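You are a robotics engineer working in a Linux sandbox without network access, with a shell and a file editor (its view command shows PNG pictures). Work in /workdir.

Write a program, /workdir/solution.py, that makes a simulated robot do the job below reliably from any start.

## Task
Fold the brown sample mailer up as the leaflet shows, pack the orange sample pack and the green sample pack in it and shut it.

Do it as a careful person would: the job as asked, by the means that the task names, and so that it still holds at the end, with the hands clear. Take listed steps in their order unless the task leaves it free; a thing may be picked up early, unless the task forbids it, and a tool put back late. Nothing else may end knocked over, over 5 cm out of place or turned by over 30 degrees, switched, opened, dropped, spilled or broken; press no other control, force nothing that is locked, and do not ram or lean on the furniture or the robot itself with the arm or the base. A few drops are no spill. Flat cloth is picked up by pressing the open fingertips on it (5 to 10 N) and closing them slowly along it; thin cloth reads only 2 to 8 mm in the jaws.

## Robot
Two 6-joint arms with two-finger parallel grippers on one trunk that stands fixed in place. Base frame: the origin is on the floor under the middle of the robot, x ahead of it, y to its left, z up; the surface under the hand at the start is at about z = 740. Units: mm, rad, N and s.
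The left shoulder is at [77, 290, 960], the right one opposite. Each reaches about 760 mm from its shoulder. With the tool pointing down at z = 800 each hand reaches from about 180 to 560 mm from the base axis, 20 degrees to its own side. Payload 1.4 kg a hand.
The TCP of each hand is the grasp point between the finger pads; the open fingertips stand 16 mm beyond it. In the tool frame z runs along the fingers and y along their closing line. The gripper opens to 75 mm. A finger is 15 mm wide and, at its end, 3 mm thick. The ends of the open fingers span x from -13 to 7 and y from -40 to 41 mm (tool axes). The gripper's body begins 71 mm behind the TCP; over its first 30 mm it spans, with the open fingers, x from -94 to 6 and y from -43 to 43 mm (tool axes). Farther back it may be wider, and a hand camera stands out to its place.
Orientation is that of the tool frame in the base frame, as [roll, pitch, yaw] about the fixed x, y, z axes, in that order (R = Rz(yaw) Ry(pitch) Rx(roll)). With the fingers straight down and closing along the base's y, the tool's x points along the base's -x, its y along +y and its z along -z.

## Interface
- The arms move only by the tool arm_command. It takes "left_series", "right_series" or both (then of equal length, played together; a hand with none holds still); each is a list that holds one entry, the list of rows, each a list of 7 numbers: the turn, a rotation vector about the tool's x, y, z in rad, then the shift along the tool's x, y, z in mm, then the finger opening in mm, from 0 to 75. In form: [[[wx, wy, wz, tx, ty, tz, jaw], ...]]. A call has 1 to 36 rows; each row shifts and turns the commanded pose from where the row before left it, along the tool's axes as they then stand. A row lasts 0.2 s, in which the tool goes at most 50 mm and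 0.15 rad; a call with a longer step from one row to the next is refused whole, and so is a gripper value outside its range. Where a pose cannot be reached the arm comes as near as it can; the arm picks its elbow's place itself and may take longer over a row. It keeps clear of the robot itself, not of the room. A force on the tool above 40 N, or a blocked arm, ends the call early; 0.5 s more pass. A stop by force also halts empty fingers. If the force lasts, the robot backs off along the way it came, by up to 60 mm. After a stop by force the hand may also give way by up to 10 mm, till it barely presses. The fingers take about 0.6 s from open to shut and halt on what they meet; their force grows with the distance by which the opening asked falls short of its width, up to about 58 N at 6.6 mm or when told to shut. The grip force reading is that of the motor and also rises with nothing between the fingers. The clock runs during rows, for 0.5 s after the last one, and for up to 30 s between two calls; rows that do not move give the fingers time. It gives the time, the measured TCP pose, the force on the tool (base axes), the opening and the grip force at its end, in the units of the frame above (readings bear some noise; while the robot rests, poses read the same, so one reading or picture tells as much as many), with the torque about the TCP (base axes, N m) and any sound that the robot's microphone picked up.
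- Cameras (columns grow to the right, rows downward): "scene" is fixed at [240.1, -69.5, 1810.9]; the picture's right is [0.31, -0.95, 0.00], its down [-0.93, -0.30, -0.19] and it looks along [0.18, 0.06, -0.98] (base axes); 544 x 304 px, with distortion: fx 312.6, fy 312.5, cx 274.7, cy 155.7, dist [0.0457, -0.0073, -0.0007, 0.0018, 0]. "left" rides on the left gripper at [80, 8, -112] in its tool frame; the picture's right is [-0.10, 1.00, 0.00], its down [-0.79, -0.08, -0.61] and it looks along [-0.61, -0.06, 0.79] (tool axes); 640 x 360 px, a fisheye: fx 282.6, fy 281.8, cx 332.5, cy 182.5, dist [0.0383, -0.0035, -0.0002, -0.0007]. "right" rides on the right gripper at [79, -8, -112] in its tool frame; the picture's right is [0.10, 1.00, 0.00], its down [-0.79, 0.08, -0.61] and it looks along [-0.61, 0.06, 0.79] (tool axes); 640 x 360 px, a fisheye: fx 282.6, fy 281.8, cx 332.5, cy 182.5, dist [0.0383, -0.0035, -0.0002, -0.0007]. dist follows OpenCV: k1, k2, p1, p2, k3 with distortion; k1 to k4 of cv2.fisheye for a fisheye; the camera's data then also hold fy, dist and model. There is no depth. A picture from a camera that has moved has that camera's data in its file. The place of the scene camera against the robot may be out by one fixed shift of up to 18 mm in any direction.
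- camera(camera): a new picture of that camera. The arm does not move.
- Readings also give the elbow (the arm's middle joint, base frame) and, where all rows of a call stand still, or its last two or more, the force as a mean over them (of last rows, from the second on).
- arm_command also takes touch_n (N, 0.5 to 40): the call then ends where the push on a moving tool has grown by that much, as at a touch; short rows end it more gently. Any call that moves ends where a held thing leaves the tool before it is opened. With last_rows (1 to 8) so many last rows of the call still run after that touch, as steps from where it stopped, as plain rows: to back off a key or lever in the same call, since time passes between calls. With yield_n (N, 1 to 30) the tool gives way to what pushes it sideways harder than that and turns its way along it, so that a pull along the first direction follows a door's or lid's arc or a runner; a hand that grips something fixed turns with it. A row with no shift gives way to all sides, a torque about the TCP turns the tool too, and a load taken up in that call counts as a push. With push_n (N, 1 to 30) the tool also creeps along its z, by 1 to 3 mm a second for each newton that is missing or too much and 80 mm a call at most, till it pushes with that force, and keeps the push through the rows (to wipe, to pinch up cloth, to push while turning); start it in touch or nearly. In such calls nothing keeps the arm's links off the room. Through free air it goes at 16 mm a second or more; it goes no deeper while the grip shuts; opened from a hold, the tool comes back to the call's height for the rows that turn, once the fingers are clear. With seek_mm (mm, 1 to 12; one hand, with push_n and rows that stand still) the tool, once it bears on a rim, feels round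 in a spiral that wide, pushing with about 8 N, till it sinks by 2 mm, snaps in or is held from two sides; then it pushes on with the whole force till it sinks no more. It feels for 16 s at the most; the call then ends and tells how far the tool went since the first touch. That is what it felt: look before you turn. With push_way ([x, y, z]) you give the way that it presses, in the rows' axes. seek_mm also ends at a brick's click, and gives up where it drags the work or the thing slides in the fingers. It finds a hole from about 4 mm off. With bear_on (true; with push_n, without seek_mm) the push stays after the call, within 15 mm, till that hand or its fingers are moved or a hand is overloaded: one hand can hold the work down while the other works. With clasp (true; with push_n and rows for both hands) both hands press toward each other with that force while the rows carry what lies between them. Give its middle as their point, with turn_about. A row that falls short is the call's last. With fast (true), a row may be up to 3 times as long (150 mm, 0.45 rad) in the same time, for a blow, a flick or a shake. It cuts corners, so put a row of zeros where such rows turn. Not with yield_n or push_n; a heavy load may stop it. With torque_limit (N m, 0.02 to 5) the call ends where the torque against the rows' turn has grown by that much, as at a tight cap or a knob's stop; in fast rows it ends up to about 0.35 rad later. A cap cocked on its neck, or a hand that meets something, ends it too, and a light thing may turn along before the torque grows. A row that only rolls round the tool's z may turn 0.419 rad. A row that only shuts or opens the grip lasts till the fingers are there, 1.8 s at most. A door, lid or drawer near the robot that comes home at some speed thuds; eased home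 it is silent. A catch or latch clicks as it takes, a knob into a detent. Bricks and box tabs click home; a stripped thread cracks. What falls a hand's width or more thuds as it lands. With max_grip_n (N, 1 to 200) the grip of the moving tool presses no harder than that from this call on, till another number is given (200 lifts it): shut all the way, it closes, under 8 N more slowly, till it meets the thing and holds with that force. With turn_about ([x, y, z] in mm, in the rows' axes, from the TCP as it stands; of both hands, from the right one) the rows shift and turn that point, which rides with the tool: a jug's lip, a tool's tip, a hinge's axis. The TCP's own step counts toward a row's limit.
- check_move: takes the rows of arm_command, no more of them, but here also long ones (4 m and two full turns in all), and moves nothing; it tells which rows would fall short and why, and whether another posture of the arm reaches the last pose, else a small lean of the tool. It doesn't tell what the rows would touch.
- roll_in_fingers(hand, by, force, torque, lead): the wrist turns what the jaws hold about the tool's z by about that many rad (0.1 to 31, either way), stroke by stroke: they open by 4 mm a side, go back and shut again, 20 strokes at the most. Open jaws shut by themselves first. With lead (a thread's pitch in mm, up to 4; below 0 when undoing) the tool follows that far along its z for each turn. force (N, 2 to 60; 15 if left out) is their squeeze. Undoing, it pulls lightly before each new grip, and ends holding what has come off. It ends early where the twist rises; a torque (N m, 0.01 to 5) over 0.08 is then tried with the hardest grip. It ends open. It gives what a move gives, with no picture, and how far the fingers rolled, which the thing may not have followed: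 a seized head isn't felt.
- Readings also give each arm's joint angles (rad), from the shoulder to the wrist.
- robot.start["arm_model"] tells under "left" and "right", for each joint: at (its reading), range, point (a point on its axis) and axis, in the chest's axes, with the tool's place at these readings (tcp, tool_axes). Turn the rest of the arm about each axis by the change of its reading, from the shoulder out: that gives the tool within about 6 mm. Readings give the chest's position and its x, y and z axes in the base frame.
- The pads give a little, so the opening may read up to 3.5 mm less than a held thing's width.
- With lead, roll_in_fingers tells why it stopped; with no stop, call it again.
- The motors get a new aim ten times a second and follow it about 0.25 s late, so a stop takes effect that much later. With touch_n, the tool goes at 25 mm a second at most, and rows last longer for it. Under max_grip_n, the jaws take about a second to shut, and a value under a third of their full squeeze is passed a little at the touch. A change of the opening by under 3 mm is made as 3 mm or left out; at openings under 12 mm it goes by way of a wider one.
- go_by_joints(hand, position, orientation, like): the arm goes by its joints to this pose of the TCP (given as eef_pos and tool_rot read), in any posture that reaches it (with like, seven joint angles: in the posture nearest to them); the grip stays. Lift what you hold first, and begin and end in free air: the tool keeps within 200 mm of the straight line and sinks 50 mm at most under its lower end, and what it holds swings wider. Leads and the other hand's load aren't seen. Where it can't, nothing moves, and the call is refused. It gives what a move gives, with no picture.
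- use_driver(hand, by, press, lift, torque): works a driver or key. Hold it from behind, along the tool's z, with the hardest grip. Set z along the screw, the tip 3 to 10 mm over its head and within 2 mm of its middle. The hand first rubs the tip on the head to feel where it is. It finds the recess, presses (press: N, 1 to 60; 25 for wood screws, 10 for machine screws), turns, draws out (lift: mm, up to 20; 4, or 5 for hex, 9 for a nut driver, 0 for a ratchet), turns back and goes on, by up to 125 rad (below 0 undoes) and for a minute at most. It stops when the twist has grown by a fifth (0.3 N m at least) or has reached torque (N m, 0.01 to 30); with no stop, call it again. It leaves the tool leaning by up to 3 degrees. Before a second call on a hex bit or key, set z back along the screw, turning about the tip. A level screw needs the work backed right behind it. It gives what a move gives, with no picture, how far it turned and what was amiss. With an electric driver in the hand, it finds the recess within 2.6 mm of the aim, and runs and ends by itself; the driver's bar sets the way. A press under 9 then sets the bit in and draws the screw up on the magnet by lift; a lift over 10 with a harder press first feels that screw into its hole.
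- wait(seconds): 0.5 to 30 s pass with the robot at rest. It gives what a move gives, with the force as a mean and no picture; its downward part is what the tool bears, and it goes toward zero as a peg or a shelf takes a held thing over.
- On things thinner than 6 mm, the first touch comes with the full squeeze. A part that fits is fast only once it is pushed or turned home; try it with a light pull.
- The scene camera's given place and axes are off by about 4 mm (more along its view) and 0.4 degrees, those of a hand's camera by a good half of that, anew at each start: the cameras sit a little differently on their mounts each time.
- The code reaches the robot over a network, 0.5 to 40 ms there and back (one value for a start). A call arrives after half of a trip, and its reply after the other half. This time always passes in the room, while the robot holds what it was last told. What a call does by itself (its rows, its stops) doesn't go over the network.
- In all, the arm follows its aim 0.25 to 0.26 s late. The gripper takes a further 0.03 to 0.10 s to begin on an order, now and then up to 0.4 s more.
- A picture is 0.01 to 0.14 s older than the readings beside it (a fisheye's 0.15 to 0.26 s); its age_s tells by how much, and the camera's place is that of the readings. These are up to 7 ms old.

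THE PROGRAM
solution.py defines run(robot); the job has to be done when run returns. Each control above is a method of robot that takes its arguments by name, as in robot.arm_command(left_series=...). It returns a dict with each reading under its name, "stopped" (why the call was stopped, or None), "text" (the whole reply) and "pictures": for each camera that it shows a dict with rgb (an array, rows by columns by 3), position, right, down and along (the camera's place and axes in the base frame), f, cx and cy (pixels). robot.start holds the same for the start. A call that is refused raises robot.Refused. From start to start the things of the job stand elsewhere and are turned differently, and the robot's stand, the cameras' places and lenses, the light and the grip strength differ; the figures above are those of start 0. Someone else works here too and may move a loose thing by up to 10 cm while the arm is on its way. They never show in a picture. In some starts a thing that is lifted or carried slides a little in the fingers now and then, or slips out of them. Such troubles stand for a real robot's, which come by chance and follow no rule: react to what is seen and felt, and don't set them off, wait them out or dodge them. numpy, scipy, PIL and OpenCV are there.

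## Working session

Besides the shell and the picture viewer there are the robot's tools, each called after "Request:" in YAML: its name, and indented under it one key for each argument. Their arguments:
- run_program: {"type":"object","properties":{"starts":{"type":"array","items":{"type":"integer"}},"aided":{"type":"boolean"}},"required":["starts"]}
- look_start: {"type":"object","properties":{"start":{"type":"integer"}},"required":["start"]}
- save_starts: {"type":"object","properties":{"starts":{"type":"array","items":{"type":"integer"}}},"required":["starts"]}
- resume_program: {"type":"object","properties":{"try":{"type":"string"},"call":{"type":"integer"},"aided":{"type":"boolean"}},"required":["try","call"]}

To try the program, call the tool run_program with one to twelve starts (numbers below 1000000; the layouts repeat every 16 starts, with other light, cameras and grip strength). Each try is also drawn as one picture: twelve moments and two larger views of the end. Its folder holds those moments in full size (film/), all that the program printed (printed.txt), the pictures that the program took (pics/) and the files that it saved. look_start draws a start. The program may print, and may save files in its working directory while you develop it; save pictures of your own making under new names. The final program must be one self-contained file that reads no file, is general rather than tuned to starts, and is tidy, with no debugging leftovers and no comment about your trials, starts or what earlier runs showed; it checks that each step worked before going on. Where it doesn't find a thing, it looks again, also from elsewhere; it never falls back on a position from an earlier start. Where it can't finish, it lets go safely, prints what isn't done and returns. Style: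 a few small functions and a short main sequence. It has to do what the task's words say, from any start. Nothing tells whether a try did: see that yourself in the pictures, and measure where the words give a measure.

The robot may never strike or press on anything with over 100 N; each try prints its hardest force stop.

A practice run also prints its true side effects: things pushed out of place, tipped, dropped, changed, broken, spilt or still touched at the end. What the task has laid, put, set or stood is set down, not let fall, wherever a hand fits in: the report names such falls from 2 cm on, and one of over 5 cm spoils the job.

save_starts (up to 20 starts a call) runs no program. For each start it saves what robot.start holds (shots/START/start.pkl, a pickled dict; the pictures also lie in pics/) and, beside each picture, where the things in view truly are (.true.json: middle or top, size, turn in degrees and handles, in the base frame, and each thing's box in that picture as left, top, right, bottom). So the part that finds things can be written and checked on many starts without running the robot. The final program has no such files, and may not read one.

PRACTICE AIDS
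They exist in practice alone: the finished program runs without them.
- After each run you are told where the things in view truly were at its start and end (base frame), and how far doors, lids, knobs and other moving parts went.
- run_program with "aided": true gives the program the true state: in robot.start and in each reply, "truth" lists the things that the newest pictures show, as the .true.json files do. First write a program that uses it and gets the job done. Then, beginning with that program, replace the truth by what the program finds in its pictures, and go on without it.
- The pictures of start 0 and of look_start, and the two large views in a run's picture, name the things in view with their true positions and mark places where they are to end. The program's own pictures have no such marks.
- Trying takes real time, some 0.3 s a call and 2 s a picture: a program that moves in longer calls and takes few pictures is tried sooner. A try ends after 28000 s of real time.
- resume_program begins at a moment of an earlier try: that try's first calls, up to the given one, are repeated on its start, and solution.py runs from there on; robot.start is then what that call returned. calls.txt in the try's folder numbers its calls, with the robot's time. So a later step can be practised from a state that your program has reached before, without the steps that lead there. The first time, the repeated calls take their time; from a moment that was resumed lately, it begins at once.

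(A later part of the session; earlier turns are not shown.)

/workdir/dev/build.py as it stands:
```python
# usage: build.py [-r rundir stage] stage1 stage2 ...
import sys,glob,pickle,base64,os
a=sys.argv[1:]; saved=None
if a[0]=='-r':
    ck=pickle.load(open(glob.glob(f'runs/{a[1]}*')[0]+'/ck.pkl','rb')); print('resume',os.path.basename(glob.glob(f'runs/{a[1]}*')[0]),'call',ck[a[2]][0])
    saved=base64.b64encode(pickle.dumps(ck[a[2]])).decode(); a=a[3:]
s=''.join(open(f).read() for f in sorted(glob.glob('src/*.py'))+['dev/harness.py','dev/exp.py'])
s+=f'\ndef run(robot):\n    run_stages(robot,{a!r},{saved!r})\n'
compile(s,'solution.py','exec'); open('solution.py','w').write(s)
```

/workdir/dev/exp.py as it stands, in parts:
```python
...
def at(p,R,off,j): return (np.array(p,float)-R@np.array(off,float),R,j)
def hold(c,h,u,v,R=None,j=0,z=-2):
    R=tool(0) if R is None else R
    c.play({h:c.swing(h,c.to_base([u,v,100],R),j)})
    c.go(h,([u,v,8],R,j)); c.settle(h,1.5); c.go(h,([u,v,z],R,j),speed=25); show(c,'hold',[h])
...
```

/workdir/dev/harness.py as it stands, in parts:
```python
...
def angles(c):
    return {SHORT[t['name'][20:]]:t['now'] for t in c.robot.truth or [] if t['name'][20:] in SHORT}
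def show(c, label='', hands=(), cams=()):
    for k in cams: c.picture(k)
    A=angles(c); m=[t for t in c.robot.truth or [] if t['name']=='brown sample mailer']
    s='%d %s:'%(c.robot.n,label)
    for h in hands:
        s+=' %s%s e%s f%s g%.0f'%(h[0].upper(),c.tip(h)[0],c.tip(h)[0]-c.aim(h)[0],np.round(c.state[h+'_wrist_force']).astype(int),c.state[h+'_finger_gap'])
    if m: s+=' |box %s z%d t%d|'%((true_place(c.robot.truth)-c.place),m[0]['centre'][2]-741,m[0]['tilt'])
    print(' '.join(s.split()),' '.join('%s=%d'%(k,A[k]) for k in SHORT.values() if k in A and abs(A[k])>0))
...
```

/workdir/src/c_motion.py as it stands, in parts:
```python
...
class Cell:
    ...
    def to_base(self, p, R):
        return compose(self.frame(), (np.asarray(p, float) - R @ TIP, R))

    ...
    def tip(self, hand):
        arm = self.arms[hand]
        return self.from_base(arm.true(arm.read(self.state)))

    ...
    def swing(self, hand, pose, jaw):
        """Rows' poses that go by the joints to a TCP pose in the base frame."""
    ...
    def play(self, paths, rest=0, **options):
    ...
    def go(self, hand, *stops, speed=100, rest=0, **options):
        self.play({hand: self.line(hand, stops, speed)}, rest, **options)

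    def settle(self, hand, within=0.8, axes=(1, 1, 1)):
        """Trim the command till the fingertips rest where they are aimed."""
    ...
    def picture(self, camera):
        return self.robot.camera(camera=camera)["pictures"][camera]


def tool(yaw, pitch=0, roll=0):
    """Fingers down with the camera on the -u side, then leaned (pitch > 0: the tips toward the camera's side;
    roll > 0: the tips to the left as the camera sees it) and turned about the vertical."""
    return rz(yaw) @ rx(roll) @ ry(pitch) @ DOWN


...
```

Request:
resume_program:
  try: "005_start0"
  call: 29
  aided: true

```text
start 0: the program ran to its end; ended at 73 s after 29 calls; force stops 0; side effects: sample mailer is still touched; picture: runs/007_start0/film.png
truly, at the start (base frame, mm): brown sample mailer middle [307.0, -7.0, 741.0], turned -90.0 degrees; orange sample pack middle [333.0, 301.0, 749.0], turned -58.0 degrees; brown sample mailer inside top [311.0, -7.0, 743.0], turned -90.0 degrees; green sample pack middle [406.0, -346.0, 749.0], turned 161.0 degrees; brown sample mailer left outer wall middle [306.0, 123.0, 741.0], turned to 0.0 degrees (shut 90.0, open 0.0); brown sample mailer left wall top middle [306.0, 158.0, 741.0], turned to 0.0 degrees (shut 90.0, open 0.0); brown sample mailer right wall top middle [308.0, -172.0, 741.0], turned to 0.0 degrees (shut 90.0, open 0.0); brown sample mailer right inner wall middle [308.0, -206.0, 741.0], turned to 0.0 degrees (shut 90.0, open 0.0); brown sample mailer right outer wall middle [308.0, -137.0, 741.0], turned to 0.0 degrees (shut 90.0, open 0.0); brown sample mailer left inner wall middle [306.0, 192.0, 741.0], turned to 0.0 degrees (shut 90.0, open 0.0); brown sample mailer right back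 ear middle [400.0, -129.0, 741.0], turned to 0.0 degrees (shut 90.0, open 0.0); brown sample mailer left back ear middle [398.0, 116.0, 741.0], turned to 0.0 degrees (shut 90.0, open 0.0); brown sample mailer left front ear middle [215.0, 115.0, 741.0], turned to -0.0 degrees (shut 90.0, open 0.0); brown sample mailer right front ear middle [216.0, -130.0, 741.0], turned to -0.0 degrees (shut 90.0, open 0.0); brown sample mailer right lid wing middle [493.0, -116.0, 741.0], turned to 0.0 degrees (shut 90.0, open 0.0); brown sample mailer back wall middle [400.0, -6.0, 741.0], turned to -0.0 degrees (shut 90.0, open 0.0)
truly, at the end (base frame, mm): brown sample mailer middle [307.0, -7.0, 741.0], turned -90.0 degrees; orange sample pack middle [333.0, 301.0, 749.0], turned -58.0 degrees; brown sample mailer inside top [311.0, -7.0, 743.0], turned -90.0 degrees; green sample pack middle [406.0, -346.0, 749.0], turned 161.0 degrees; brown sample mailer right inner wall middle [308.0, -206.0, 742.0], turned to -0.0 degrees (shut 90.0, open 0.0); brown sample mailer left outer wall middle [306.0, 123.0, 741.0], turned to 0.0 degrees (shut 90.0, open 0.0); brown sample mailer right wall top middle [308.0, -172.0, 742.0], turned to -0.0 degrees (shut 90.0, open 0.0); brown sample mailer left wall top middle [306.0, 158.0, 741.0], turned to -0.0 degrees (shut 90.0, open 0.0); brown sample mailer left front ear middle [215.0, 115.0, 741.0], turned to 0.0 degrees (shut 90.0, open 0.0); brown sample mailer right outer wall middle [308.0, -137.0, 742.0], turned to 0.0 degrees (shut 90.0, open 0.0); brown sample mailer left back ear middle [398.0, 116.0, 741.0], turned to 0.0 degrees (shut 90.0, open 0.0); brown sample mailer front wall middle [214.0, -7.0, 741.0], turned to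 0.0 degrees (shut 90.0, open 0.0); brown sample mailer back wall middle [400.0, -6.0, 741.0], turned to 0.0 degrees (shut 90.0, open 0.0); brown sample mailer left inner wall middle [306.0, 192.0, 741.0], turned to -0.0 degrees (shut 90.0, open 0.0); brown sample mailer right front ear middle [216.0, -130.0, 742.0], turned to -0.0 degrees (shut 90.0, open 0.0); brown sample mailer right back ear middle [400.0, -129.0, 742.0], turned to -0.0 degrees (shut 90.0, open 0.0)
truly, parts that move: brown sample mailer left outer wall turns from 90 (shut) to 0 (open) degrees: 0 at the start, 0 to 0 on the way, 0 at the end; brown sample mailer left wall top turns from 90 (shut) to 0 (open) degrees: 0 at the start, 0 to 0 on the way, -0 at the end; brown sample mailer right wall top turns from 90 (shut) to 0 (open) degrees: 0 at the start, 0 to 0 on the way, -0 at the end; brown sample mailer right inner wall turns from 90 (shut) to 0 (open) degrees: 0 at the start, 0 to 0 on the way, -0 at the end; brown sample mailer right outer wall turns from 90 (shut) to 0 (open) degrees: 0 at the start, 0 to 0 on the way, 0 at the end; brown sample mailer left inner wall turns from 90 (shut) to 0 (open) degrees: 0 at the start, 0 to 0 on the way, -0 at the end; brown sample mailer right back ear turns from 90 (shut) to 0 (open) degrees: 0 at the start, 0 to 0 on the way, -0 at the end; brown sample mailer left back ear turns from 90 (shut) to 0 (open) degrees: 0 at the start, 0 to 0 on the way, 0 at the end
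== fold_test call 29 t 42.1
33 hold: L[ 0.1 60.5 0.3] e[0.1 0.5 5.3] f[-3 0 21] g0 |box [ 0.4 0.2 -0.7] z0 t0| 
45 touch: R[ -0.3 -202.6 25. ] e[-0.3 0.8 2.3] f[-1 -3 9] g75 |box [ 0.4 0.5 -0.7] z0 t0| 
-2.9999999999999964
46 (-234, 0): R[ -1. -202.9 27.6] e[-1. 0.4 2.4] f[ 2 -1 -3] g75 |box [ 0.4 0.5 -0.7] z0 t0| 
47 (-228, 0): R[ -1.3 -197.1 27.2] e[-1.3 0.3 1.9] f[ 3 0 -2] g75 |box [ 0.4 0.5 -0.7] z0 t0| 
48 (-223, 0): R[ 0.1 -192.2 27. ] e[0.1 0.2 1.8] f[ 3 -1 -2] g75 |box [ 0.4 0.5 -0.7] z0 t0| 
49 (-222, 2): R[ -1.1 -190.1 30.4] e[-1.1 1.2 2.7] f[ 3 -1 -2] g75 |box [ 0.4 0.5 -0.7] z0 t0| 
50 (-220, 5): R[ -1.7 -188.8 33.3] e[-1.7 0.5 2.6] f[ 2 -1 -3] g75 |box [ 0.4 0.5 -0.7] z0 t0| 
51 (-218, 9): R[ -2.2 -187.6 36.2] e[-2.2 -0.3 1.5] f[ 0 -1 -2] g75 |box [ 0.4 0.5 -0.7] z0 t0| 
52 (-214, 15): R[ -2. -183.4 42. ] e[-2. -0.1 1.3] f[ 0 -1 -2] g75 |box [ 0.4 0.5 -0.7] z0 t0| 
53 (-208, 23): R[ -1.8 -177.3 50.1] e[-1.8 0.1 1.4] f[ 0 0 -3] g75 |box [ 0.4 0.5 -0.7] z0 t0| 
54 (-200, 35): R[ 0.9 -169.5 62.2] e[ 0.9 -0.1 1.5] f[ 0 0 -2] g75 |box [ 0.4 0.5 -0.7] z0 t0| 
57 off: |box [ 0.4 0.5 -0.7] z0 t0| 
58 after fold_test: |box [ 0.4 0.5 -0.7] z0 t0|
```

```bash
cd /workdir; grep -A9 "closed vert" runs/006_start0/printed.txt | cut -c1-90; cat >> dev/exp.py <<'EOF'
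def fold_test(c):
    hold(c,'left',0,60,tool(-60),z=-5)
    h='right'
    for name,R,off,j in [('closed vert',tool(0),[0,3,0],0),('open10',tool(0,0,10),[0,-40,0],75),('open30',tool(0,0,30),[0,-40,0],75),('open50',tool(0,0,50),[0,-40,0],75),('closed roll30',tool(0,0,30),[0,-3,0],0)]:
        print(name)
        p,_,_=at([0,-234,50],R,off,j)
        c.play({h:c.swing(h,c.to_base(p,R),j)})
        c.go(h,at([0,-215,30],R,off,j),at([0,-215,-1],R,off,j),at([0,-215,15],R,off,j),at([0,-236,15],R,off,j),speed=50)
        c.go(h,at([0,-236,4],R,off,j)); c.settle(h,1.2)
        for v,z in [(-236,-2),(-217,-2),(-216,0),(-215,2),(-214,4),(-213,8),(-211,14),(-206,24),(-200,35)]:
            c.go(h,at([0,v,z],R,off,j),speed=10 if z>-2 else 20); print((v,z),c.tip(h)[0]+R@off,np.round(c.state[h+'_wrist_force'][1:]),[angles(c).get(k) for k in ('Ro','Rt','Ri')])
        c.picture(h)
        c.go(h,at([0,-245,20],R,off,j),at([0,-245,60],R,off,j)); show(c,'off')
EOF
python3 dev/build.py -r 005 begin fold_test
```

```text
closed vert
38 down: R[ -1.2 -244.3 -0.9] e[-1.2 -1.3 0.6] f[-2 -2 9] g0 |box [ 0.4 0.5 -0.7] z0 t0| 
39 (-228, -1.5): R[ -1.3 -241. -0.7] e[ -1.3 -10. 0.8] f[-2 -3 2] g0 |box [ 0.4 0.5 -0.7] 
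40 (-224, -1.5): R[ -1.8 -234.7 -0.5] e[-1.8 -7.7 1. ] f[-2 -3 4] g0 |box [ 0.4 0.5 -0.7] 
41 (-223, 4): R[ 1.8 -229.8 3.8] e[ 1.8 -3.8 -0.2] f[ 0 -1 -3] g0 |box [ 0.4 0.5 -0.7] z0 
42 (-222, 12): R[ 2.1 -229.7 12.6] e[ 2.1 -4.7 0.6] f[ 1 0 -2] g0 |box [ 0.4 0.5 -0.7] z0 
43 (-220, 25): R[ 2.2 -228.6 25.4] e[ 2.2 -5.6 0.4] f[ 0 0 -2] g0 |box [ 0.4 0.5 -0.7] z0 
45 off: |box [ 0.4 0.5 -0.7] z0 t0| 
closed roll25
52 down: R[ -3.4 -238.1 -1.3] e[-3.4 -0.8 -1.1] f[ 0 -1 4] g0 |box [ 0.4 0.5 -0.7] z0 t0| 
resume 005_start0 call 29
```

Request:
resume_program:
  try: "005_start0"
  call: 29
  aided: true

```text
start 0: the program ran to its end; ended at 154 s after 90 calls; force stops 0; side effects: sample mailer is still touched; picture: runs/008_start0/film.png
truly, at the start (base frame, mm): brown sample mailer middle [307.0, -7.0, 741.0], turned -90.0 degrees; orange sample pack middle [333.0, 301.0, 749.0], turned -58.0 degrees; brown sample mailer inside top [311.0, -7.0, 743.0], turned -90.0 degrees; green sample pack middle [406.0, -346.0, 749.0], turned 161.0 degrees; brown sample mailer left outer wall middle [306.0, 123.0, 741.0], turned to 0.0 degrees (shut 90.0, open 0.0); brown sample mailer left wall top middle [306.0, 158.0, 741.0], turned to 0.0 degrees (shut 90.0, open 0.0); brown sample mailer right wall top middle [308.0, -172.0, 741.0], turned to 0.0 degrees (shut 90.0, open 0.0); brown sample mailer right inner wall middle [308.0, -206.0, 741.0], turned to 0.0 degrees (shut 90.0, open 0.0); brown sample mailer right outer wall middle [308.0, -137.0, 741.0], turned to 0.0 degrees (shut 90.0, open 0.0); brown sample mailer left inner wall middle [306.0, 192.0, 741.0], turned to 0.0 degrees (shut 90.0, open 0.0); brown sample mailer right back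 ear middle [400.0, -129.0, 741.0], turned to 0.0 degrees (shut 90.0, open 0.0); brown sample mailer left back ear middle [398.0, 116.0, 741.0], turned to 0.0 degrees (shut 90.0, open 0.0); brown sample mailer left front ear middle [215.0, 115.0, 741.0], turned to -0.0 degrees (shut 90.0, open 0.0); brown sample mailer right front ear middle [216.0, -130.0, 741.0], turned to -0.0 degrees (shut 90.0, open 0.0); brown sample mailer right lid wing middle [493.0, -116.0, 741.0], turned to 0.0 degrees (shut 90.0, open 0.0); brown sample mailer back wall middle [400.0, -6.0, 741.0], turned to -0.0 degrees (shut 90.0, open 0.0)
truly, at the end (base frame, mm): brown sample mailer middle [307.0, 5.0, 741.0], turned -90.0 degrees; orange sample pack middle [333.0, 301.0, 749.0], turned -58.0 degrees; brown sample mailer inside top [311.0, 5.0, 743.0], turned -90.0 degrees; green sample pack middle [406.0, -346.0, 749.0], turned 161.0 degrees; brown sample mailer left outer wall middle [307.0, 135.0, 742.0], turned to 0.0 degrees (shut 90.0, open 0.0); brown sample mailer right inner wall middle [307.0, -194.0, 742.0], turned to 0.1 degrees (shut 90.0, open 0.0); brown sample mailer left wall top middle [307.0, 170.0, 742.0], turned to -0.0 degrees (shut 90.0, open 0.0); brown sample mailer left front ear middle [215.0, 128.0, 742.0], turned to 0.0 degrees (shut 90.0, open 0.0); brown sample mailer front wall middle [214.0, 5.0, 742.0], turned to 0.0 degrees (shut 90.0, open 0.0); brown sample mailer left back ear middle [399.0, 128.0, 742.0], turned to 0.0 degrees (shut 90.0, open 0.0); brown sample mailer back wall middle [400.0, 5.0, 741.0], turned to 0.0 degrees (shut 90.0, open 0.0); brown sample mailer right wall top middle [307.0, -160.0, 742.0], turned to -0.0 degrees (shut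 90.0, open 0.0); brown sample mailer left inner wall middle [307.0, 204.0, 742.0], turned to -0.0 degrees (shut 90.0, open 0.0); brown sample mailer right outer wall middle [307.0, -125.0, 742.0], turned to 0.2 degrees (shut 90.0, open 0.0); brown sample mailer right front ear middle [215.0, -117.0, 742.0], turned to 0.0 degrees (shut 90.0, open 0.0); brown sample mailer right back ear middle [399.0, -117.0, 742.0], turned to 0.0 degrees (shut 90.0, open 0.0)
truly, parts that move: brown sample mailer left outer wall turns from 90 (shut) to 0 (open) degrees: 0 at the start, 0 to 0 on the way, 0 at the end; brown sample mailer left wall top turns from 90 (shut) to 0 (open) degrees: 0 at the start, 0 to 0 on the way, -0 at the end; brown sample mailer right wall top turns from 90 (shut) to 0 (open) degrees: 0 at the start, 0 to 13.2 on the way, -0 at the end; brown sample mailer right inner wall turns from 90 (shut) to 0 (open) degrees: 0 at the start, 0 to 12.9 on the way, 0.1 at the end; brown sample mailer right outer wall turns from 90 (shut) to 0 (open) degrees: 0 at the start, 0 to 6.3 on the way, 0.2 at the end; brown sample mailer left inner wall turns from 90 (shut) to 0 (open) degrees: 0 at the start, 0 to 0 on the way, -0 at the end; brown sample mailer right back ear turns from 90 (shut) to 0 (open) degrees: 0 at the start, 0 to 0 on the way, 0 at the end; brown sample mailer left back ear turns from 90 (shut) to 0 (open) degrees: 0 at the start, 0 to 0 on the way, 0 at the end
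 10.9, 10.4]
52 off: |box [ 0.4 0.5 -0.7] z0 t0| Ro=0 Ri=0
open10
(-236, -2) [  -2.9 -236.3   -0.9] [-2.  3.] [0.2, -0.0, 0.2]
(-217, -2) [  -1.2 -227.8   -3.1] [-6.  2.] [0.1, -0.0, 0.2]
(-216, 0) [  -1.1 -227.6   -0.5] [-5. -3.] [1.1, -0.0, 0.2]
(-215, 2) [  -1.5 -227.5    1.9] [-7. -2.] [2.0, 0.2, 0.2]
(-214, 4) [  -1.9 -227.2    4.6] [-4. -2.] [2.5, 1.0, 0.7]
(-213, 8) [  -2.2 -227.3    7.6] [-5. -2.] [2.9, 2.0, 1.7]
(-211, 14) [  -3.  -225.5   14.2] [-6. -2.] [3.5, 4.4, 4.1]
(-206, 24) [  -3.5 -222.6   22.6] [-6. -1.] [4.0, 8.1, 7.8]
(-200, 35) [  -4.2 -217.4   33.7] [-7. -1.] [4.4, 13.2, 12.9]
68 off: |box [-0.3 1.5 -0.9] z0 t0| Ri=0
open30
(-236, -2) [   2.1 -235.8   -0.8] [0. 2.] [0.0, -0.0, 0.2]
(-217, -2) [   0.5 -228.4   -3.2] [-9.  9.] [0.0, -0.0, 0.0]
(-216, 0) [   0.3 -228.    -3.3] [-8.  1.] [0.0, -0.0, 0.0]
(-215, 2) [   0.2 -227.8   -2.8] [-6. -2.] [0.3, -0.0, 0.0]
(-214, 4) [   0.1 -226.6    0. ] [-6. -2.] [1.2, 0.3, 0.1]
(-213, 8) [   0.8 -226.     2.8] [-7. -2.] [1.4, 1.3, 1.2]
(-211, 14) [   0.5 -225.     9.4] [-7. -2.] [1.8, 3.9, 3.7]
(-206, 24) [   2.  -208.3   24.3] [-0. -2.] [0.2, 0.2, 0.4]
(-200, 35) [   3.3 -201.5   33.9] [-1. -2.] [0.2, 0.2, 0.4]
86 off: |box [ 0.4 5. -0.9] z0 t0| Ro=0 Rt=0 Ri=0
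open50
(-236, -2) [  -0.5 -235.5   -1.2] [0. 2.] [0.2, 0.2, 0.4]
(-217, -2) [  -3.  -222.2   -3.8] [-9.  5.] [0.0, 0.3, 0.4]
(-216, 0) [  -3.4 -221.7   -3.4] [-6.  2.] [0.0, 0.3, 0.4]
(-215, 2) [  -3.9 -221.4   -3.6] [-8. -3.] [-0.0, 0.3, 0.4]
(-214, 4) [  -4.1 -220.9   -2.5] [-8. -3.] [0.5, 0.3, 0.4]
(-213, 8) [  -3.8 -220.5    0.6] [-7. -2.] [1.3, 1.0, 0.8]
(-211, 14) [  -3.8 -219.4    4.6] [-7. -2.] [1.4, 2.7, 2.6]
(-206, 24) [  -2.5 -206.4   22. ] [-1. -3.] [0.2, 0.5, 0.6]
(-200, 35) [  -1.9 -200.5   33.3] [-2. -2.] [0.2, 0.5, 0.6]
101 off: |box [ 0.2 12. -1.1] z0 t0| Ro=0 Rt=0 Ri=0
closed roll30
(-236, -2) [  -0.1 -235.7   -3.3] [-1.  5.] [0.2, 0.5, 0.6]
(-217, -2) [  -0.7 -232.    -3.1] [-16.  18.] [0.2, 0.5, 0.6]
(-216, 0) [  -1.  -231.9   -2.9] [-16.  15.] [0.2, 0.5, 0.6]
(-215, 2) [  -2.9 -222.9   -1.2] [-4.  1.] [0.2, 0.5, 0.6]
(-214, 4) [  -3.1 -222.7   -1.4] [-5. -1.] [-0.0, 0.4, 0.5]
(-213, 8) [  -3.3 -222.3    1.3] [-7. -3.] [1.1, 0.4, 0.5]
(-211, 14) [  -3.2 -221.4    8. ] [-8. -1.] [1.5, 3.1, 3.0]
(-206, 24) [  -1.9 -208.2   22.8] [-0. -3.] [0.2, -0.0, 0.1]
(-200, 35) [   0.4 -199.8   33. ] [-2. -2.] [0.2, -0.0, 0.1]
118 off: |box [ 0.2 12. -1.1] z0 t0| Ro=0 Ri=0
119 after fold_test: |box [ 0.2 12. -1.1] z0 t0| Ro=0 Ri=0
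```

```bash
cd /workdir; head -24 runs/008_start0/printed.txt | tr -s ' '
```

```text
== fold_test call 29 t 42.1
36 hold: L[-2.8 63.1 0.4] e[-2.8 3.1 5.4] f[-1 0 18] g0 |box [ 0.4 0.2 -0.7] z0 t0| 
closed vert
(-236, -2) [ -3.1 -237.2 -1. ] [-0. 9.] [0.0, -0.0, 0.0]
(-217, -2) [ -2.2 -227.2 -0.7] [-4. 6.] [0.0, -0.0, 0.0]
(-216, 0) [ -2. -225.4 1.9] [-4. -3.] [0.6, 0.3, 0.2]
(-215, 2) [ -2. -225. 4.1] [-4. -3.] [1.0, 0.9, 0.8]
(-214, 4) [ -2.2 -224.9 5.9] [-5. -2.] [1.2, 1.5, 1.4]
(-213, 8) [ -2.5 -224.6 10.2] [-4. -3.] [2.5, 2.1, 2.0]
(-211, 14) [ -2.6 -223.4 15.8] [-6. -2.] [2.7, 4.4, 4.2]
(-206, 24) [ -3. -220.8 26.9] [-5. -2.] [4.9, 7.2, 6.8]
(-200, 35) [ -3.7 -216.7 37.3] [-6. -1.] [6.3, 10.9, 10.4]
52 off: |box [ 0.4 0.5 -0.7] z0 t0| Ro=0 Ri=0
open10
(-236, -2) [ -2.9 -236.3 -0.9] [-2. 3.] [0.2, -0.0, 0.2]
(-217, -2) [ -1.2 -227.8 -3.1] [-6. 2.] [0.1, -0.0, 0.2]
(-216, 0) [ -1.1 -227.6 -0.5] [-5. -3.] [1.1, -0.0, 0.2]
(-215, 2) [ -1.5 -227.5 1.9] [-7. -2.] [2.0, 0.2, 0.2]
(-214, 4) [ -1.9 -227.2 4.6] [-4. -2.] [2.5, 1.0, 0.7]
(-213, 8) [ -2.2 -227.3 7.6] [-5. -2.] [2.9, 2.0, 1.7]
(-211, 14) [ -3. -225.5 14.2] [-6. -2.] [3.5, 4.4, 4.1]
(-206, 24) [ -3.5 -222.6 22.6] [-6. -1.] [4.0, 8.1, 7.8]
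(-200, 35) [ -4.2 -217.4 33.7] [-7. -1.] [4.4, 13.2, 12.9]
68 off: |box [-0.3 1.5 -0.9] z0 t0| Ri=0
```

```bash
cd /workdir; cat >> dev/exp.py <<'EOF'
def crease_test(c):
    hold(c,'left',20,150,tool(0),z=-4)
    h='right'; R=tool(90); v=-45
    c.play({h:c.swing(h,c.to_base([-110,v,120],R),0)})
    c.go(h,([-133,v,4],R,0)); c.settle(h,1.5)
    c.go(h,([-132,v,-1.5],R,0),([-116,v,-1.5],R,0),([-115,v,4],R,0),speed=15); show(c,'edge',[h])
    for t in (15,30,45):
        c.go(h,([-61.5-62.5*np.cos(np.radians(t))+9,v,62.5*np.sin(np.radians(t))],R,0),speed=30); show(c,t,[h])
    for t in (60,90,90,110,130,150,165):
        r=45/np.sin(np.radians(min(t,90)))
        arc=lambda t:[-61.5-r*np.cos(np.radians(t))-5*np.sin(np.radians(t)),v,1.5+r*np.sin(np.radians(t))-2*np.cos(np.radians(t))]
        ts=list(range(90,t,15))+[t]
        c.go(h,*[(arc(a),R,0) for a in ts],speed=50); show(c,('in',t),[h])
        c.go(h,*[(arc(a),R,0) for a in ts[::-1]],([-112,v,44],R,0),([-135,v,44],R,0),speed=80); print('   out',angles(c)['F'],end=' ')
        c.robot.wait(seconds=5); print(angles(c)['F'],end=' ')
        if t in(90,165): c.robot.wait(seconds=30); print(angles(c)['F'],end=' ')
        print()
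        a=np.radians(angles(c)['F'])
        if a<0.8:
            c.go(h,([-135,v,max(0,62.5*np.sin(a)-5)],R,0),([-61.5-62.5*np.cos(a)+8,v,max(0,62.5*np.sin(a)-5)],R,0),([-97,v,42],R,0),speed=30)
    c.picture('left');c.picture('right');c.picture('scene')
EOF
python3 dev/build.py -r 005 begin crease_test
```

```text
resume 005_start0 call 29
```

Request:
resume_program:
  try: "005_start0"
  call: 29
  aided: true

```text
start 0: the program ran to its end; ended at 228 s after 51 calls; force stops 0; side effects: sample mailer left side is still touched; picture: runs/009_start0/film.png
truly, at the start (base frame, mm): brown sample mailer middle [307.0, -7.0, 741.0], turned -90.0 degrees; orange sample pack middle [333.0, 301.0, 749.0], turned -58.0 degrees; brown sample mailer inside top [311.0, -7.0, 743.0], turned -90.0 degrees; green sample pack middle [406.0, -346.0, 749.0], turned 161.0 degrees; brown sample mailer left outer wall middle [306.0, 123.0, 741.0], turned to 0.0 degrees (shut 90.0, open 0.0); brown sample mailer left wall top middle [306.0, 158.0, 741.0], turned to 0.0 degrees (shut 90.0, open 0.0); brown sample mailer right wall top middle [308.0, -172.0, 741.0], turned to 0.0 degrees (shut 90.0, open 0.0); brown sample mailer right inner wall middle [308.0, -206.0, 741.0], turned to 0.0 degrees (shut 90.0, open 0.0); brown sample mailer right outer wall middle [308.0, -137.0, 741.0], turned to 0.0 degrees (shut 90.0, open 0.0); brown sample mailer left inner wall middle [306.0, 192.0, 741.0], turned to 0.0 degrees (shut 90.0, open 0.0); brown sample mailer right back ear middle [400.0, -129.0, 741.0], turned to 0.0 degrees (shut 90.0, open 0.0); brown sample mailer left back ear middle [398.0, 116.0, 741.0], turned to 0.0 degrees (shut 90.0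, open 0.0); brown sample mailer left front ear middle [215.0, 115.0, 741.0], turned to -0.0 degrees (shut 90.0, open 0.0); brown sample mailer right front ear middle [216.0, -130.0, 741.0], turned to -0.0 degrees (shut 90.0, open 0.0); brown sample mailer right lid wing middle [493.0, -116.0, 741.0], turned to 0.0 degrees (shut 90.0, open 0.0); brown sample mailer back wall middle [400.0, -6.0, 741.0], turned to -0.0 degrees (shut 90.0, open 0.0)
truly, at the end (base frame, mm): brown sample mailer middle [307.0, -7.0, 742.0], turned -90.0 degrees; orange sample pack middle [333.0, 301.0, 749.0], turned -58.0 degrees; brown sample mailer inside top [311.0, -7.0, 743.0], turned -90.0 degrees; green sample pack middle [406.0, -346.0, 749.0], turned 161.0 degrees; brown sample mailer left wall top middle [306.0, 158.0, 741.0], turned to 0.4 degrees (shut 90.0, open 0.0); brown sample mailer left outer wall middle [306.0, 123.0, 741.0], turned to -0.0 degrees (shut 90.0, open 0.0); brown sample mailer left inner wall middle [306.0, 192.0, 742.0], turned to -0.0 degrees (shut 90.0, open 0.0); brown sample mailer left back ear middle [398.0, 116.0, 741.0], turned to 0.0 degrees (shut 90.0, open 0.0); brown sample mailer front wall middle [214.0, -8.0, 742.0], turned to -0.0 degrees (shut 90.0, open 0.0); brown sample mailer right front ear middle [216.0, -130.0, 742.0], turned to -0.0 degrees (shut 90.0, open 0.0); brown sample mailer left front ear middle [214.0, 115.0, 742.0], turned to -0.0 degrees (shut 90.0, open 0.0); brown sample mailer right outer wall middle [308.0, -137.0, 742.0], turned to -0.0 degrees (shut 90.0, open 0.0); brown sample mailer back wall middle [400.0, -6.0, 741.0], turned to 0.0 degrees (shut 90.0, open 0.0); brown sample mailer left lid wing middle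 [492.0, 105.0, 741.0], turned to 0.0 degrees (shut 90.0, open 0.0); brown sample mailer right wall top middle [308.0, -172.0, 742.0], turned to -0.0 degrees (shut 90.0, open 0.0); brown sample mailer right inner wall middle [308.0, -206.0, 742.0], turned to 0.0 degrees (shut 90.0, open 0.0)
truly, parts that move: brown sample mailer left outer wall turns from 90 (shut) to 0 (open) degrees: 0 at the start, 0 to 0 on the way, -0 at the end; brown sample mailer left wall top turns from 90 (shut) to 0 (open) degrees: 0 at the start, 0 to 0.4 on the way, 0.4 at the end; brown sample mailer right wall top turns from 90 (shut) to 0 (open) degrees: 0 at the start, 0 to 0 on the way, -0 at the end; brown sample mailer right inner wall turns from 90 (shut) to 0 (open) degrees: 0 at the start, 0 to 0 on the way, 0 at the end; brown sample mailer right outer wall turns from 90 (shut) to 0 (open) degrees: 0 at the start, 0 to 0 on the way, -0 at the end; brown sample mailer left inner wall turns from 90 (shut) to 0 (open) degrees: 0 at the start, 0 to 0 on the way, -0 at the end; brown sample mailer right back ear turns from 90 (shut) to 0 (open) degrees: 0 at the start, 0 to 0 on the way, -0 at the end; brown sample mailer left back ear turns from 90 (shut) to 0 (open) degrees: 0 at the start, 0 to 0 on the way, 0 at the end
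== crease_test call 29 t 42.1
35 hold: L[ 18.6 150.4 0.3] e[-1.4 0.4 4.3] f[ 0 1 21] g0 |box [ 0.4 0.2 -0.7] z1 t0| Lt=0
42 edge: R[-104.6 -43.9 51.7] e[10.4 1.1 47.7] f[-1 0 -3] g0 |box [ 0.4 0.2 -0.7] z1 t0| Lt=0
43 15: R[-102.8 -46. 63.9] e[10.1 -1. 47.7] f[ 0 0 -2] g0 |box [ 0.4 0.2 -0.7] z1 t0| Lt=0
44 30: R[-94.7 -43.9 79.5] e[11.9 1.1 48.2] f[-1 0 -2] g0 |box [ 0.4 0.2 -0.7] z1 t0| Lt=0
45 45: R[-86.6 -42.7 92.3] e[10.1 2.3 48.2] f[ 0 0 -2] g0 |box [ 0.4 0.2 -0.7] z1 t0| Lt=0
46 ('in', 60): R[-83.4 -44.6 92.9] e[ 8.4 0.4 47.4] f[-1 0 -2] g0 |box [ 0.4 0.2 -0.7] z1 t0| Lt=0
   out -0.0 -0.0 
50 ('in', 90): R[-94.6 -46.7 57.2] e[-28.1 -1.7 10.7] f[-2 -3 1] g0 |box [ 0.4 0.2 -0.7] z1 t0| Lt=0
   out -0.0 -0.0 -0.0 
55 ('in', 90): R[-95.8 -46.1 58.9] e[-29.3 -1.1 12.4] f[-4 -4 1] g0 |box [ 0.2 -0. -0.6] z1 t0| Lt=0
   out -0.0 -0.0 -0.0 
60 ('in', 110): R[-80.4 -45.3 57. ] e[-29.6 -0.3 12.5] f[-1 1 1] g0 |box [ 0.2 -0. -0.6] z1 t0| Lt=0
   out -0.0 -0.0 
64 ('in', 130): R[-65.3 -43.6 50.9] e[-28.9 1.4 13.6] f[-2 -2 0] g0 |box [ 0.2 -0. -0.6] z1 t0| Lt=0
   out -0.0 -0.0 
68 ('in', 150): R[-52.9 -42.7 39.9] e[-27.8 2.3 14.1] f[-3 -3 2] g0 |box [ 0.2 -0. -0.6] z1 t0| Lt=0
   out -0.0 -0.0 
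72 ('in', 165): R[-45.4 -43. 30.8] e[-26.1 2. 15.7] f[-2 -2 1] g0 |box [-0.1 -0. -0.6] z1 t0| Lt=0
   out -0.0 -0.0 -0.0 
80 after crease_test: |box [-0.3 -0. -0.6] z1 t0| Lt=0
```

```bash
cd /workdir && ls && wc -l src/*.py dev/*.py && cat src/a_geom.py
```

```text
dev
pics
runs
shots
solution.py
src
start0
v
  143 src/a_geom.py
  103 src/b_vision.py
  194 src/c_motion.py
   26 dev/base0.py
   51 dev/bot.py
    9 dev/build.py
   25 dev/cam.py
   87 dev/exp.py
   30 dev/fit0.py
   57 dev/harness.py
   42 dev/kin.py
    2 dev/load.py
   12 dev/mont.py
   24 dev/t1.py
   17 dev/t10.py
   24 dev/t2.py
   40 dev/t3.py
   10 dev/t4.py
   31 dev/t5.py
   17 dev/t6.py
   10 dev/t7.py
   15 dev/t8.py
   32 dev/t9.py
 1001 total
import cv2
import numpy as np
from scipy.ndimage import map_coordinates
from scipy.optimize import least_squares
from scipy.spatial.transform import Rotation

# ---------------------------------------------------------------- geometry

SIDE = {"left": 1, "right": -1}
TABLE = 740.0
CARD = 3.0
DOWN = np.diag([-1.0, 1.0, -1.0])
TIP = np.array([0.0, 0.0, 16.0])
norm = np.linalg.norm


def turn(vector):
    return Rotation.from_rotvec(vector).as_matrix()


def turn_vector(R):
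    return Rotation.from_matrix(R).as_rotvec()


def rx(deg):
    c, s = np.cos(np.radians(deg)), np.sin(np.radians(deg))
    return np.array([[1, 0, 0], [0, c, -s], [0, s, c]])


def ry(deg):
    c, s = np.cos(np.radians(deg)), np.sin(np.radians(deg))
    return np.array([[c, 0, s], [0, 1, 0], [-s, 0, c]])


def rz(deg):
    c, s = np.cos(np.radians(deg)), np.sin(np.radians(deg))
    return np.array([[c, -s, 0], [s, c, 0], [0, 0, 1]])


def compose(a, b):
    """Poses are pairs (position, rotation matrix); b is given in a's frame."""
    return a[0] + a[1] @ b[0], a[1] @ b[1]


def inverse(a):
    return -a[1].T @ a[0], a[1].T


# ---------------------------------------------------------------- arm model (joint angles in degrees)

JOINT_MIN = np.array([-148.0, -88, 2, -88, 2, -118])
JOINT_MAX = np.array([173.0, 118, 175, 88, 178, 118])
FLANGE = np.array([[0, 0, 1.0], [0, 1, 0], [-1, 0, 0]])


def chain(side, q):
    """The TCP pose, and a point on and the direction of each joint's axis."""
    r1 = rz(-side * q[0])
    r2 = r1 @ ry(q[1])
    r3 = r2 @ ry(q[2] - 90)
    r4 = r3 @ ry(q[3])
    r5 = r4 @ rz(side * (q[4] - 90))
    r6 = r5 @ rx(-side * q[5])
    points = np.cumsum([[60, 300 * side, 960], r1 @ [20, 0, 0], r2 @ [0, 0, 264], r3 @ [245, 0, 60],
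                        r4 @ [74, 0, 0], [0, 0, 0]], axis=0)
    axes = np.array([[0, 0, -side], r1[:, 1], r1[:, 1], r1[:, 1], side * r4[:, 2], -side * r5[:, 0]])
    return (points[5] + r6 @ [166.3, 0, -44], r6 @ FLANGE), points, axes


def joints_for(side, pose):
    """Joint angles for a TCP pose, and the room left to the nearest limit (below 0: out of reach)."""
    p, R = pose
    wrist = p - R @ [44, 0, 166.3] - [60, 300 * side, 960]
    heading = np.degrees(np.arctan2(wrist[1], wrist[0]))
    M = rz(-heading) @ R @ FLANGE.T
    yaw, pitch = np.degrees([np.arcsin(np.clip(M[1, 0], -1, 1)), np.arctan2(-M[2, 0], M[0, 0])])
    M = rz(-yaw) @ ry(-pitch) @ M
    roll = np.degrees(np.arctan2(M[2, 1], M[1, 1]))
    r, _, z = [np.hypot(wrist[0], wrist[1]) - 20, 0, wrist[2]] - ry(pitch) @ [74, 0, 0]
    a, b = 264.0, np.hypot(245, 60)
    d = np.hypot(r, z)
    shoulder = np.degrees(np.arctan2(r, z) - np.arccos(np.clip((a * a + d * d - b * b) / (2 * a * d), -1, 1)))
    elbow = np.degrees(np.arccos(np.clip((d * d - a * a - b * b) / (2 * a * b), -1, 1)) + np.arctan2(60, 245))
    q = np.array([-side * heading, shoulder, elbow, pitch - shoulder - elbow + 90, 90 + side * yaw, -side * roll])
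    return q, min((q - JOINT_MIN).min(), (JOINT_MAX - q).min(), a + b - d)


def error_modes(side, q):
    """Columns: how each possible flaw of the arm shifts (mm) and turns (rad) the TCP."""
    (p, R), points, axes = chain(side, q)

    def twist(axis, centre):
        return np.radians(np.r_[np.cross(axis, p - centre), axis])

    masses = [1.25, 0.85, 0.46, 0.35, 0.6]
    centres = np.vstack([(points[1:4] + points[2:5]) / 2, points[4] + np.outer([20, 75], R[:, 2])])
    load = [axes[i] @ np.cross(masses[i - 1:] @ (centres[i - 1:] - points[i]), [0, 0, -0.00981]) for i in (1, 2, 3)]
    offsets = [twist(a, c) for a, c in zip(axes, points)]
    shifts = [np.r_[a, 0, 0, 0] for a in [*R.T, *np.eye(3)]]
    leans = [twist(a, p) for a in R.T[:2]] + [twist(a, [350, 100 * side, 800]) for a in np.eye(3)]
    return np.array(offsets + shifts + leans + [offsets[i + 1] * (load[i] - m) for i, m in enumerate((7, 4, 0))]).T


ERROR_MEAN = np.r_[np.zeros(15), -1.3, 0, 0.1, 0.2, 0.6]
ERROR_SPREAD = np.r_[0.7, 1, 1.2, 2, 2, 3, [2.5] * 3, [6] * 3, 1.5, 1.5, 0.8, 0.8, 0.8, 0.07, 0.2, 0.5]


# ---------------------------------------------------------------- cameras

def given_pose(pic):
    u, _, v = np.linalg.svd(np.array([pic["right"], pic["down"], pic["along"]], float).T)
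    return np.array(pic["position"], float), u @ v


def project(pic, pose, points):
    X, k = (np.asarray(points, float) - pose[0]) @ pose[1], pic["dist"]
    if pic["model"] == "fisheye":
        r = np.hypot(X[..., 0], X[..., 1]) + 1e-9
        t = np.arctan2(r, X[..., 2])
        g = t * np.polyval([*k[::-1], 1], np.minimum(t, 1.6) ** 2) / r
        x, y = X[..., 0] * g, X[..., 1] * g
    else:
        a, b = X[..., 0] / np.maximum(X[..., 2], 1), X[..., 1] / np.maximum(X[..., 2], 1)
        r2 = np.minimum(a * a + b * b, 3)
        g = np.polyval([k[4], k[1], k[0], 1], r2)
        x = a * g + 2 * k[2] * a * b + k[3] * (r2 + 2 * a * a)
        y = b * g + 2 * k[3] * a * b + k[2] * (r2 + 2 * b * b)
    return np.stack([x * pic["f"] + pic["cx"], y * pic["fy"] + pic["cy"]], -1)


def rays(pic, pose, pixels):
    K = np.array([[pic["f"], 0, pic["cx"]], [0, pic["fy"], pic["cy"]], [0, 0, 1]])
    undistort = cv2.fisheye.undistortPoints if pic["model"] == "fisheye" else cv2.undistortPoints
    flat = undistort(np.array(pixels, float).reshape(-1, 1, 2), K, np.array(pic["dist"], float)).reshape(-1, 2)
    return np.c_[flat, np.ones(len(flat))] @ pose[1].T


def top_view(pic, pose, xs, ys, z):
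    """The picture as it falls on a level plane: rows follow xs, columns ys."""
    X, Y = np.meshgrid(xs, ys, indexing="ij")
    uv = project(pic, pose, np.stack([X, Y, np.full(X.shape, z)], -1)).astype(np.float32)
    return cv2.remap(pic["rgb"], uv[..., 0], uv[..., 1], cv2.INTER_LINEAR)
```

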